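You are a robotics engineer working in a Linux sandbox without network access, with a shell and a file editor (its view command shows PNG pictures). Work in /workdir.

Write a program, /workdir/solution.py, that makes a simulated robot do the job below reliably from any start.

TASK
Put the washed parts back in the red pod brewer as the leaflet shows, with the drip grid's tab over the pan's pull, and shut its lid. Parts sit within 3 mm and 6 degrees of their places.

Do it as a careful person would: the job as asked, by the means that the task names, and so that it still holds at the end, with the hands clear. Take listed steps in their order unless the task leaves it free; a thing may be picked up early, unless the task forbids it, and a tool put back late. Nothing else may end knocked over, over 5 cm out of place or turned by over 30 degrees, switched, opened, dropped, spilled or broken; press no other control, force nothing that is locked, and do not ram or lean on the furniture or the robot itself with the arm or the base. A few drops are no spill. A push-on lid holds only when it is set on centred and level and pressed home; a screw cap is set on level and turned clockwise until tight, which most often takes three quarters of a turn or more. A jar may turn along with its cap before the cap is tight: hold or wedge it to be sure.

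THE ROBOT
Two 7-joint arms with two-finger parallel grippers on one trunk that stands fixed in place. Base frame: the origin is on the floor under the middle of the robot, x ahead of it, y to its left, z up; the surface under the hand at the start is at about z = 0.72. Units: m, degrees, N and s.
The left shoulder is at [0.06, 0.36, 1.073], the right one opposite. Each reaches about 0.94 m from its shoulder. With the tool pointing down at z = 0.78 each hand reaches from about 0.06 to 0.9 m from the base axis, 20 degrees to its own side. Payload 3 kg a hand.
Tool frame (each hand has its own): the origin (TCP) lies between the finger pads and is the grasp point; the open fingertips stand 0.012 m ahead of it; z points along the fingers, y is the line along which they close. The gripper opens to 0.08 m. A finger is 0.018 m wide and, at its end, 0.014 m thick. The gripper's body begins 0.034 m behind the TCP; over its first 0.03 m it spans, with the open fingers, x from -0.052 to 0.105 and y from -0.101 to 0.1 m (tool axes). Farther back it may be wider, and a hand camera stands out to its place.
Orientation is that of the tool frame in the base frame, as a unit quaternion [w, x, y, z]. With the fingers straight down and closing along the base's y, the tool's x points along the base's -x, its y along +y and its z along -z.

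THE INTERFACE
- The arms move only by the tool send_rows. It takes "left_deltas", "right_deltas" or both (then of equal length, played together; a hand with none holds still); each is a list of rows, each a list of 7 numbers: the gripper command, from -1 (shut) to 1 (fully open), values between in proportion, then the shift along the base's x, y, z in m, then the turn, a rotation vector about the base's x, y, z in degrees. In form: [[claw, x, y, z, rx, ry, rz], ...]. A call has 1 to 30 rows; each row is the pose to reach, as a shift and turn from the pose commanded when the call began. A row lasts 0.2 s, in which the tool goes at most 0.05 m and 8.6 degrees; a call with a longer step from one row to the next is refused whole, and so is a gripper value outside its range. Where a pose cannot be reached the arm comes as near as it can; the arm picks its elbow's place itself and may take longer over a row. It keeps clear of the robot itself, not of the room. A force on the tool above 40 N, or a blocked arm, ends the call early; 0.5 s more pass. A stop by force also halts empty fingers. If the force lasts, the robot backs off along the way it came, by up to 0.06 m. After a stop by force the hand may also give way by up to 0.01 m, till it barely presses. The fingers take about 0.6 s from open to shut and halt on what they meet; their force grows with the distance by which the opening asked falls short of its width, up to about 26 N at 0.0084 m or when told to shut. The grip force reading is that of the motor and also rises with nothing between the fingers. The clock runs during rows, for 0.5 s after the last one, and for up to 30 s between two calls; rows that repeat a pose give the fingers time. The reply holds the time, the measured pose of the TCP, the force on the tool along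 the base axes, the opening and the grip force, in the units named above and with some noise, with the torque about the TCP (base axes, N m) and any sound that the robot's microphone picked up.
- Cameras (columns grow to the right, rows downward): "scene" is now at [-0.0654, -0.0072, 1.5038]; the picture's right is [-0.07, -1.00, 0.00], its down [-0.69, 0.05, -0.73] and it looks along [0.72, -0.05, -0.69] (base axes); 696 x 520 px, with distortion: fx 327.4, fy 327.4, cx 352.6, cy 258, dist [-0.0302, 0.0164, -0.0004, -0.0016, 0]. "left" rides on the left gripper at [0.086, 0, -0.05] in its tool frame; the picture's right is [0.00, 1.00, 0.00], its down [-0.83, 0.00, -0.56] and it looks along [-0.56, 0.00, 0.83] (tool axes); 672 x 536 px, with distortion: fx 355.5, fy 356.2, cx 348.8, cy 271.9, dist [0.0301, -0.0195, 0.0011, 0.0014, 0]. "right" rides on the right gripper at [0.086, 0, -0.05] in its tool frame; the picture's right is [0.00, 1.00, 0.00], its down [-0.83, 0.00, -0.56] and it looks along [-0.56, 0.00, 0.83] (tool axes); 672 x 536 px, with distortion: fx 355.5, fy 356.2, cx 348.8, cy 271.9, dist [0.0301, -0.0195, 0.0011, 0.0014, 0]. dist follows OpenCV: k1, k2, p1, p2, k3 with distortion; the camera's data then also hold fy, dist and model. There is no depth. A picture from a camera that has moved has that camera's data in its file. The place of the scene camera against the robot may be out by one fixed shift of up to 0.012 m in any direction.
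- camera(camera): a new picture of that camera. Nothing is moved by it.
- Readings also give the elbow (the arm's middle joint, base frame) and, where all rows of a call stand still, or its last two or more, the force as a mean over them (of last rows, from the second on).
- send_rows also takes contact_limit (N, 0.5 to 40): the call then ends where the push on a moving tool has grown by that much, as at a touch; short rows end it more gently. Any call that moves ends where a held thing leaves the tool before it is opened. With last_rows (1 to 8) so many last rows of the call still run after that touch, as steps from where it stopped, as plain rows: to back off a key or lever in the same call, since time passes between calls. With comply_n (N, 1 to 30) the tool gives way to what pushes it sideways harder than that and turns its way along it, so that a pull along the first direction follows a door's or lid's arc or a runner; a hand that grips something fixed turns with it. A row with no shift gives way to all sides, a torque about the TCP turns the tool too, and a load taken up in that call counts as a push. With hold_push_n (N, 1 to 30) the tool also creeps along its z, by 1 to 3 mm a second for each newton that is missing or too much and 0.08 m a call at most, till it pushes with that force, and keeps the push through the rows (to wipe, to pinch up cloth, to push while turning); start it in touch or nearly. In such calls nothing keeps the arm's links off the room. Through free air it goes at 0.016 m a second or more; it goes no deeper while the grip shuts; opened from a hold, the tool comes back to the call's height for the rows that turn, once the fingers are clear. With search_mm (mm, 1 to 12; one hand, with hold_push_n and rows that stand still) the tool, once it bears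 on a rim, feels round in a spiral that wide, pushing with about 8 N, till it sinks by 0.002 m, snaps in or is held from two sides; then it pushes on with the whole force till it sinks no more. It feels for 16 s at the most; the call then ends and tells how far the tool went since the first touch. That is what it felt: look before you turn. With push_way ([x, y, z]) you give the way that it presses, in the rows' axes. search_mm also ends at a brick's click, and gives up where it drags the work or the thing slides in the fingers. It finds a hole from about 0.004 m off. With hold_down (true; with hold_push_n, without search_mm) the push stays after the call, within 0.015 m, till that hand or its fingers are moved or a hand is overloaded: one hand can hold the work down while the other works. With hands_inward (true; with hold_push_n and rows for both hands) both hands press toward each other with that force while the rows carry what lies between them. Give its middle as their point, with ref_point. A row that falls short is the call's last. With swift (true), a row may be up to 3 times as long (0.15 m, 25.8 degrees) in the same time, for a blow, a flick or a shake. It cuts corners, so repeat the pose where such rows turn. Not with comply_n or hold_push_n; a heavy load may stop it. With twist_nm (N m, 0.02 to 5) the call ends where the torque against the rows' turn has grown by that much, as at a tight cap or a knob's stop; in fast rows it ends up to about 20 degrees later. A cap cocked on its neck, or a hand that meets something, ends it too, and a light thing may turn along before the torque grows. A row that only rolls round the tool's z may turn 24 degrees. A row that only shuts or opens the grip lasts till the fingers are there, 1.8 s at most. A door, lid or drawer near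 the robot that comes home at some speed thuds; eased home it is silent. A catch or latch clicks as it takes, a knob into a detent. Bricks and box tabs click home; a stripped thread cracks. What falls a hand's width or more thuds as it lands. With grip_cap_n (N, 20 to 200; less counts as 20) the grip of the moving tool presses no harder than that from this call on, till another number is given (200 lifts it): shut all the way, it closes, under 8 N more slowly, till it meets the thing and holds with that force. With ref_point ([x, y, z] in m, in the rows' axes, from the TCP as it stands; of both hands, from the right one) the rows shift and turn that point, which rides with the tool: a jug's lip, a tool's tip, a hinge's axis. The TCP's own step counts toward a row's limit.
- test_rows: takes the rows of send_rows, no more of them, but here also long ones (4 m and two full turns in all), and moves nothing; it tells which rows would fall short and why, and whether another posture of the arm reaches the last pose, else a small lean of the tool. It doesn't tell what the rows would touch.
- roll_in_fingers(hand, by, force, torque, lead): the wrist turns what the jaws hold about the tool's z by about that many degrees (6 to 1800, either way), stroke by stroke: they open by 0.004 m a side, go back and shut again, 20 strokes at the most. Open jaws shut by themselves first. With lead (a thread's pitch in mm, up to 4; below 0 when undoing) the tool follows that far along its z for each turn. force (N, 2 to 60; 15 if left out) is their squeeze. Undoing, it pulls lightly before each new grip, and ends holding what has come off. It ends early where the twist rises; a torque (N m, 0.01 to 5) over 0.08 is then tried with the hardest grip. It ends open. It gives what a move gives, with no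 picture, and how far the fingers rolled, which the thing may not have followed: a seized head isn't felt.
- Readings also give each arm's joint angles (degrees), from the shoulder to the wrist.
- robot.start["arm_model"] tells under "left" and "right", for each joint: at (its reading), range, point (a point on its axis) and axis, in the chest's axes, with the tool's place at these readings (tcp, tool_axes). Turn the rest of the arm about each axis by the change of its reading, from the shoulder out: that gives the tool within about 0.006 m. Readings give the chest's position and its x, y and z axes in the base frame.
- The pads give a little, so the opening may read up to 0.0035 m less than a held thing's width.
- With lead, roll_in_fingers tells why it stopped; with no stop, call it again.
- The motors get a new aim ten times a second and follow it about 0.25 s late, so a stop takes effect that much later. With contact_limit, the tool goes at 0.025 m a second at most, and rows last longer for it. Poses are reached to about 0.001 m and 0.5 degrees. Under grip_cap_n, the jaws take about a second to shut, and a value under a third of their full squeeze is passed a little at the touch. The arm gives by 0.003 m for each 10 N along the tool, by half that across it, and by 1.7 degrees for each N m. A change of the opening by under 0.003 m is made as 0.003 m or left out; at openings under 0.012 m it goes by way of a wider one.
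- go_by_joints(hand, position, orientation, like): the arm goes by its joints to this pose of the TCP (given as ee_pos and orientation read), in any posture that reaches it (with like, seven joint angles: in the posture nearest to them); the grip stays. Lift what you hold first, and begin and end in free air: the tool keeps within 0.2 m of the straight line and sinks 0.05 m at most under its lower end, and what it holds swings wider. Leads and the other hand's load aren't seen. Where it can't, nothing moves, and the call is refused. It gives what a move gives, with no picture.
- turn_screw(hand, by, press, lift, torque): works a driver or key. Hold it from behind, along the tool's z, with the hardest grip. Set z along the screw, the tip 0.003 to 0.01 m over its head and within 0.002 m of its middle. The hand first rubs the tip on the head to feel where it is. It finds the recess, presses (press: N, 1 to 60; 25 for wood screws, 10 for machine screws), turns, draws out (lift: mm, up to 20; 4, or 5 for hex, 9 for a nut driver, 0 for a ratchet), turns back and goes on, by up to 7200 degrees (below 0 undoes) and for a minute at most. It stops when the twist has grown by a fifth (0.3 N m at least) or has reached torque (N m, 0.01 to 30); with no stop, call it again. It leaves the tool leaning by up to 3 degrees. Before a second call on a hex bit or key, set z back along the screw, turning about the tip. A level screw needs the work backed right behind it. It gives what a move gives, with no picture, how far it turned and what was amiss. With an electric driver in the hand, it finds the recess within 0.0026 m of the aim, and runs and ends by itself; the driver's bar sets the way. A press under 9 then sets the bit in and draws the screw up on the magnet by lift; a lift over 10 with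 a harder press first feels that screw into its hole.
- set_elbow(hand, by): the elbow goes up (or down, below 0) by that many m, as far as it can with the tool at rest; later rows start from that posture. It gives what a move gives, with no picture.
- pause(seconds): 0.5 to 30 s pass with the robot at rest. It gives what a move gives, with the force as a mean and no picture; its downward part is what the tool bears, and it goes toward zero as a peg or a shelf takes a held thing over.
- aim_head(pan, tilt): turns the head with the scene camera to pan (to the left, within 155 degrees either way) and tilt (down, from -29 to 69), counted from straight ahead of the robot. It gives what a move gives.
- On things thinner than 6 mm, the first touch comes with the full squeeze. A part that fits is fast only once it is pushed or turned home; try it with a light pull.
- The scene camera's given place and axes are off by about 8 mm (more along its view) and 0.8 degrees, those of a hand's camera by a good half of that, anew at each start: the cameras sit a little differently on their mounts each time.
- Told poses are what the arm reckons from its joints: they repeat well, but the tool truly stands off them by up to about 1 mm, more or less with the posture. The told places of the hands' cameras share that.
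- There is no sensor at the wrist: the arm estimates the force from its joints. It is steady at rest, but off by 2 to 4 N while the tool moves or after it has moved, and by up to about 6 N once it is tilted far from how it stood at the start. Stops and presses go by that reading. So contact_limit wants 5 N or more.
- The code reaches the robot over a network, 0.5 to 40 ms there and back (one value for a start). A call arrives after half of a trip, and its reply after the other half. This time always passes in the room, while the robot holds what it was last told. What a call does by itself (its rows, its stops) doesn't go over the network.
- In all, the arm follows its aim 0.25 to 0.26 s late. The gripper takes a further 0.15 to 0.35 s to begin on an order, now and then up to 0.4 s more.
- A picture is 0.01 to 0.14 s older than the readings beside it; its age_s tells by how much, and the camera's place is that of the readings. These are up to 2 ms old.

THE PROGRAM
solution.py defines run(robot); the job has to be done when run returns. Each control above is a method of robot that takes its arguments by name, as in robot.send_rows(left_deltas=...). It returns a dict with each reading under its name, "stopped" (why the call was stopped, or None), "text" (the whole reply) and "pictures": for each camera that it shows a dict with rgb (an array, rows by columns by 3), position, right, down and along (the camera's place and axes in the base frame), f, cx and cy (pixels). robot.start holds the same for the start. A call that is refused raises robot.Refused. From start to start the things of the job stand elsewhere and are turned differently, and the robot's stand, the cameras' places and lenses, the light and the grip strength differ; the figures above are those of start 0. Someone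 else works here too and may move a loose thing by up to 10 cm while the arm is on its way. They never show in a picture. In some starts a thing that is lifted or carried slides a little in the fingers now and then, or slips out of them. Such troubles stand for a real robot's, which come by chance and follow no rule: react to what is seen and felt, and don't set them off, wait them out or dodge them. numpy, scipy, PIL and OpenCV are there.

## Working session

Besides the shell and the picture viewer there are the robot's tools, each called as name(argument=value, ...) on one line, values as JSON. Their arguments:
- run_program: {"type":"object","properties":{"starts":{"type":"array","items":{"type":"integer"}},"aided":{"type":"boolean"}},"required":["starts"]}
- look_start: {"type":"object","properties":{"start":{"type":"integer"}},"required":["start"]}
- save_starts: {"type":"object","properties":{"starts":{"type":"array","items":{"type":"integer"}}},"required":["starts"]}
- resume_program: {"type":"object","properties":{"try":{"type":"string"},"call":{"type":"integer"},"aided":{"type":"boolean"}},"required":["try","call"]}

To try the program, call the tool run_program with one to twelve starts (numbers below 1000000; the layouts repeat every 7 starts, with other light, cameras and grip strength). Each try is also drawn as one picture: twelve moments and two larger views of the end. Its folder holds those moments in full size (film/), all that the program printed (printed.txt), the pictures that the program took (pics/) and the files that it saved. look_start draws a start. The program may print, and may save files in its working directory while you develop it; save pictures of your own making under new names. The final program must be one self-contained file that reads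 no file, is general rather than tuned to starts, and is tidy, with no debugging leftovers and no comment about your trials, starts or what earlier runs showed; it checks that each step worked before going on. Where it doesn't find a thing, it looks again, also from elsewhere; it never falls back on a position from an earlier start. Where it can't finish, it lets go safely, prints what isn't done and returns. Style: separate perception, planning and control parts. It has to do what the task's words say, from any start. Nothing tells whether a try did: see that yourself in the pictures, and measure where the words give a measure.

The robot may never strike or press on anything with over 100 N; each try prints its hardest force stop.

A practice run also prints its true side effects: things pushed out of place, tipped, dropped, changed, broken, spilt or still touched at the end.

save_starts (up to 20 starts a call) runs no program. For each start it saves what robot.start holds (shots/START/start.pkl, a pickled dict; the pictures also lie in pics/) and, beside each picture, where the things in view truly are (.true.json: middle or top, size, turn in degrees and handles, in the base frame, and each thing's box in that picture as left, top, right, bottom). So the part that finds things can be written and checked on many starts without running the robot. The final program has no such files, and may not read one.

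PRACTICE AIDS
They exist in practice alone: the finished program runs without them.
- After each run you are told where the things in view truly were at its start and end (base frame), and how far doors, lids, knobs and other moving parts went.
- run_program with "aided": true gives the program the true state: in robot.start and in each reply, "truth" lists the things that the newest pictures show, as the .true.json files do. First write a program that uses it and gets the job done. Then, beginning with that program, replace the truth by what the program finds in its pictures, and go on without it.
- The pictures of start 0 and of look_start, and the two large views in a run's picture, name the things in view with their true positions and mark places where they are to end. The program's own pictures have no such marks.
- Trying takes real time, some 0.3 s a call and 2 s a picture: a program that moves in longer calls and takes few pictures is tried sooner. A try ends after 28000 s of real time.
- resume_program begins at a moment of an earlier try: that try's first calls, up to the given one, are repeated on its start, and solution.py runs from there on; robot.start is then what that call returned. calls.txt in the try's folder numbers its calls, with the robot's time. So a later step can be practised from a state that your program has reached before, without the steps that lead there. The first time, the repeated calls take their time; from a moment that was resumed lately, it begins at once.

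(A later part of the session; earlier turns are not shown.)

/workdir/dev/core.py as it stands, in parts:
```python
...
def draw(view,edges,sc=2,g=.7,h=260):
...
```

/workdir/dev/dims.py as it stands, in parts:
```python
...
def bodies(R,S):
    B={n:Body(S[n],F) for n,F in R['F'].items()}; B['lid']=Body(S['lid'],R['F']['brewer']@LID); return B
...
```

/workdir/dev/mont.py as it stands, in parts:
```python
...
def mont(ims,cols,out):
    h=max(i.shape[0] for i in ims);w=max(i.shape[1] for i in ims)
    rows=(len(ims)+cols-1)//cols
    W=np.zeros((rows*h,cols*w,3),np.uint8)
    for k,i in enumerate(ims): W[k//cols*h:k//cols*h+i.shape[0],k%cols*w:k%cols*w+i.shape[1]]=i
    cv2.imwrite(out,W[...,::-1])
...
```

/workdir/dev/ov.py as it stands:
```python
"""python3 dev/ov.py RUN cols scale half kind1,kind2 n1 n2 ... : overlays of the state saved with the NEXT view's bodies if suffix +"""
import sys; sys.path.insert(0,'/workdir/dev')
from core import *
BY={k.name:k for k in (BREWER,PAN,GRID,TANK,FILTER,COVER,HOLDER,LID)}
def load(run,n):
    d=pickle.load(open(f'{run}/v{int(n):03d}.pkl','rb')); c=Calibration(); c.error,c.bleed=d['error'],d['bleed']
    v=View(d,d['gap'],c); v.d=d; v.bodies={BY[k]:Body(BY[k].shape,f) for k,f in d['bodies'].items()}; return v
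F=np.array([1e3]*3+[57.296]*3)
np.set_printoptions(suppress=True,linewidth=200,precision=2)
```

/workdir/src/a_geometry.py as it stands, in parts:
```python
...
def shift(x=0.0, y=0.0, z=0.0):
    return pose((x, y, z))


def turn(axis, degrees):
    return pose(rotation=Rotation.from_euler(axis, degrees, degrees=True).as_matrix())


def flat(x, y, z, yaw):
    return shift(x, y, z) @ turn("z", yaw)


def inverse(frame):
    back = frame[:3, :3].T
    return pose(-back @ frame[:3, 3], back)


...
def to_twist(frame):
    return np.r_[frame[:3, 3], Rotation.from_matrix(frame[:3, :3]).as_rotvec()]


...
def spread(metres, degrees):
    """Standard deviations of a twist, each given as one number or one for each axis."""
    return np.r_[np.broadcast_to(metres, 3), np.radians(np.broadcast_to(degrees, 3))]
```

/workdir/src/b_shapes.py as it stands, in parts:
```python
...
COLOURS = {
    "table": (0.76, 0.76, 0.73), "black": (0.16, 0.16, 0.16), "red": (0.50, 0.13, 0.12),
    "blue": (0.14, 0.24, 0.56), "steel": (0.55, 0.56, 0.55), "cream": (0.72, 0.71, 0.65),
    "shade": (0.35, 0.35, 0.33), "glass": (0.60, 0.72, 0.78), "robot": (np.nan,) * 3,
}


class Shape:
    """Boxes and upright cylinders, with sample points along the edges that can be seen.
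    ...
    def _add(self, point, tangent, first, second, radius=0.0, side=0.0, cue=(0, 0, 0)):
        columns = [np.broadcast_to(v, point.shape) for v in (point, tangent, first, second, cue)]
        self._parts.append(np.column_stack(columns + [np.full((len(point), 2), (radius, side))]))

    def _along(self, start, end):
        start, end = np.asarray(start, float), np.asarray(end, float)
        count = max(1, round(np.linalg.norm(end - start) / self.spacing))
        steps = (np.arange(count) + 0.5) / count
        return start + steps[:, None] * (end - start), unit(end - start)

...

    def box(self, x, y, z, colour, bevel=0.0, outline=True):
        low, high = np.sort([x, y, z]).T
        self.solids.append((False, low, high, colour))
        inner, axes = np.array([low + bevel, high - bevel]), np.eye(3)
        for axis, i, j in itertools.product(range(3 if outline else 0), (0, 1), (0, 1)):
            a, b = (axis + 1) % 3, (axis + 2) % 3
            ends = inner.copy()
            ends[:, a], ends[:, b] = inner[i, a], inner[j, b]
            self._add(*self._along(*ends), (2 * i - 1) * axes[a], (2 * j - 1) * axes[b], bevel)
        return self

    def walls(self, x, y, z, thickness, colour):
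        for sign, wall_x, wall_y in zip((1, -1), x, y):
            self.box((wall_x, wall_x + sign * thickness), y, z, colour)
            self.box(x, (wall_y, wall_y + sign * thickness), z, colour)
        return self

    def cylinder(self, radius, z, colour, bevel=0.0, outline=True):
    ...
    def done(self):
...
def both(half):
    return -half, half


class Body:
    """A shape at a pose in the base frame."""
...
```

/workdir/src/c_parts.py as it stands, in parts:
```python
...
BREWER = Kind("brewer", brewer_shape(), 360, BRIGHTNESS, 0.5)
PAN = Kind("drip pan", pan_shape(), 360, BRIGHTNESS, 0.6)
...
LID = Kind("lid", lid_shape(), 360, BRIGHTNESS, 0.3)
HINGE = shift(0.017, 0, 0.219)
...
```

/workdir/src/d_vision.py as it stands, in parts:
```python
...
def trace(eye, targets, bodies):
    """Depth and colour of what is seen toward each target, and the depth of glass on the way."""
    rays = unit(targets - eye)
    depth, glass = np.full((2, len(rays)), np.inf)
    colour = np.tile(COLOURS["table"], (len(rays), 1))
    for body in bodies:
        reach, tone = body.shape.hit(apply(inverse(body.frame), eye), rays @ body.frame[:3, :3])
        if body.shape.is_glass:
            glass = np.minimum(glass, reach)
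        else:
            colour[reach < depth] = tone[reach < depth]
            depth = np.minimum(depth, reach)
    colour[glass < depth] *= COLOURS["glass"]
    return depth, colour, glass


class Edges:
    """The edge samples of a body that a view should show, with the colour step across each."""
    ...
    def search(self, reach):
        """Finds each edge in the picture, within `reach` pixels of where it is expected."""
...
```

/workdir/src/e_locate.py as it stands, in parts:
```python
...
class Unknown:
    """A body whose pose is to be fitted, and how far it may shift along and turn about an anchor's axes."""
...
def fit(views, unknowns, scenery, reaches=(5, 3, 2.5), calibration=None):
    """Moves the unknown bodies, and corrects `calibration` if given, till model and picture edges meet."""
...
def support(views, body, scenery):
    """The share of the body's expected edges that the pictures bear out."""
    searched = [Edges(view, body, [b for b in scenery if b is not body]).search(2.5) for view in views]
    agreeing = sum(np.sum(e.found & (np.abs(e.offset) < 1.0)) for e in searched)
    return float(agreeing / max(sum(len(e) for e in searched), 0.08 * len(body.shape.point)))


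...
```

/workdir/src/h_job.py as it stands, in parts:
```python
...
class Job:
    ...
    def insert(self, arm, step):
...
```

View /workdir/dev/m.png

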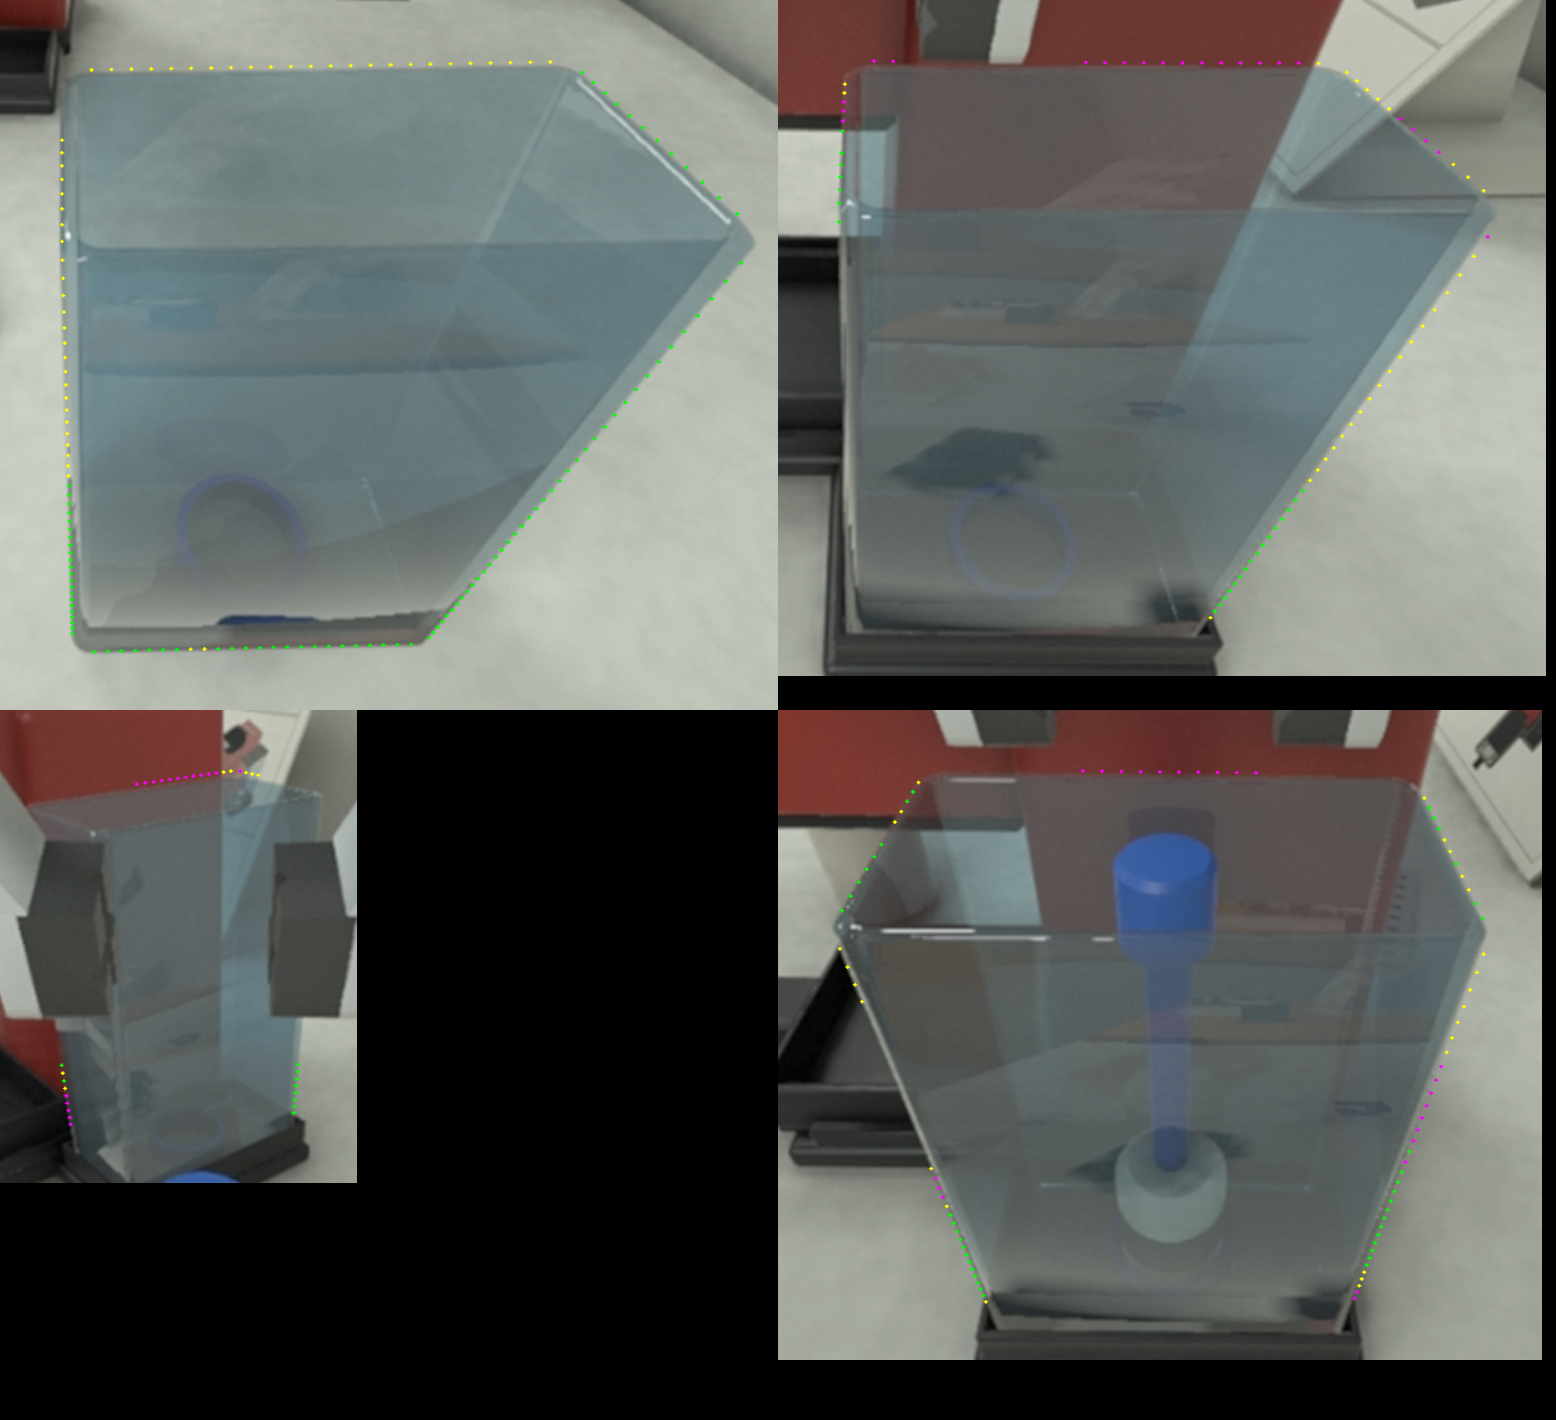

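```bash
cd /workdir && python3 - <<'E'
p='src/b_shapes.py'; s=open(p).read()
s=s.replace('''    "shade": (0.35, 0.35, 0.33), "glass": (0.60, 0.72, 0.78), "robot": (np.nan,) * 3,
}
''','''    "shade": (0.35, 0.35, 0.33), "glass": (0.30, 0.47, 0.54), "robot": (np.nan,) * 3,
}
GLASS_SHEEN = 0.22
''')
s=s.replace('''    def box(self, x, y, z, colour, bevel=0.0, outline=True):
        low, high = np.sort([x, y, z]).T
        self.solids.append((False, low, high, colour))
        inner, axes = np.array([low + bevel, high - bevel]), np.eye(3)
        for axis, i, j in itertools.product(range(3 if outline else 0), (0, 1), (0, 1)):
            a, b = (axis + 1) % 3, (axis + 2) % 3
            ends = inner.copy()
            ends[:, a], ends[:, b] = inner[i, a], inner[j, b]
            self._add(*self._along(*ends), (2 * i - 1) * axes[a], (2 * j - 1) * axes[b], bevel)
        return self

    def walls(self, x, y, z, thickness, colour):
        for sign, wall_x, wall_y in zip((1, -1), x, y):
            self.box((wall_x, wall_x + sign * thickness), y, z, colour)
            self.box(x, (wall_y, wall_y + sign * thickness), z, colour)
        return self
''','''    def box_edges(self, x, y, z, bevel, top_bevel=None):
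        corners, axes = np.sort([x, y, z]).T, np.eye(3)
        for axis, i, j in itertools.product(range(3), (0, 1), (0, 1)):
            a, b = (axis + 1) % 3, (axis + 2) % 3
            first, second = (2 * i - 1) * axes[a], (2 * j - 1) * axes[b]
            radius = top_bevel if top_bevel is not None and (first + second)[2] > 0 else bevel
            ends = corners + [[bevel], [-bevel]] * axes[axis]
            ends[:, a], ends[:, b] = corners[i, a], corners[j, b]
            self._add(*self._along(*(ends - radius * (first + second))), first, second, radius)
        return self

    def box(self, x, y, z, colour, bevel=0.0, outline=True):
        self.solids.append((False, *np.sort([x, y, z]).T, colour))
        return self.box_edges(x, y, z, bevel) if outline else self

    def walls(self, x, y, z, thickness, colour, outline=True):
        for sign, wall_x, wall_y in zip((1, -1), x, y):
            self.box((wall_x, wall_x + sign * thickness), y, z, colour, outline=outline)
            self.box(x, (wall_y, wall_y + sign * thickness), z, colour, outline=outline)
        return self
''')
open(p,'w').write(s)
p='src/d_vision.py'; s=open(p).read()
s=s.replace('''    colour[glass < depth] *= COLOURS["glass"]
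''','''    colour[glass < depth] = colour[glass < depth] * COLOURS["glass"] + GLASS_SHEEN
''')
open(p,'w').write(s)
E
cat > dev/fittank.py <<'E'
import sys; sys.path.insert(0,'/workdir/dev')
from ov import *
run='/workdir/runs/008_start1'
def mk(p):
    hx,hy,h,b,tb=p/1e3
    s=Shape().box_edges(both(hx),both(hy),(0,h),b,tb).walls(both(hx),both(hy),(0,h),.003,'glass',False)
    return s.box(both(hx),both(hy),(0,.004),'glass',outline=False).done()
G=[]
V={n:load(run,n) for n in (8,9,10,11,12,21,27,28,29,32,33,34,35,36)}
for v in V.values(): v.calibration=V[12].calibration
br=V[21].bodies[BREWER]; lid=Body(LID.shape,br.frame@HINGE@turn('y',105)); pan=Body(PAN.shape,br.frame@shift(-.0538,0,.012))
G=[([V[12],V[21],V[11]],flat(.8618,-.385,.72,-3.2),[br,lid]),([V[n] for n in (27,32,33,34,35,36)],br.frame@shift(.04,-.0936,.012),[br,lid,pan])]
def ev(p,show=False):
    s=mk(p); c=0;n=0
    for vs,fr,sc in G:
        b=Body(s,fr.copy()); fit(vs,[Unknown(b,spread((.005,.005,.00003),(.01,.01,5)))],sc,(4,2.5))
        es=[Edges(v,b,sc).search(2.5) for v in vs]
        o=np.concatenate([np.where(e.found,e.offset,3) for e in es]); c+=np.sum(np.log(1+(o/.4)**2)); n+=len(o)
        if show: print(to_twist(inverse(fr)@b.frame)*F,[round(support([v],b,sc),2) for v in vs]); ims.extend(draw(v,[e],1,.8,0) for v,e in zip(vs,es))
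    return c/n
p=np.array([51.9,27,160,4,1.5]); ims=[]
best=ev(p); print(best)
for st in (1,.5,.25):
    for it in range(2):
        for i in range(5):
            for d in (st,-st):
                q=p.copy(); q[i]+=d*(2 if i>2 else .5)
                if q[i]<0: continue
                c=ev(q)
                if c<best: best,p=c,q; break
    print(p,best)
ev(p,True); mont(ims,3,'/workdir/dev/m.png')
E
time python3 dev/fittank.py
```

```text
1.386586248983654
[ 51.9  27.  160.    4.    1.5] 1.386586248983654
[ 51.9   26.75 160.25   4.     1.5 ] 1.3529579108441345
[ 51.9   26.75 160.25   4.     1.5 ] 1.3529579108441345
[ 0.03  0.31  0.01 -0.   -0.   -0.73] [0.93, 0.82, 0.63]
[-0.31 -0.35 -0.01 -0.    0.    0.31] [0.88, 0.63, 0.74, 0.77, 0.66, 0.61]
real	0m5.535s
user	0m5.354s
sys	0m0.174s
```

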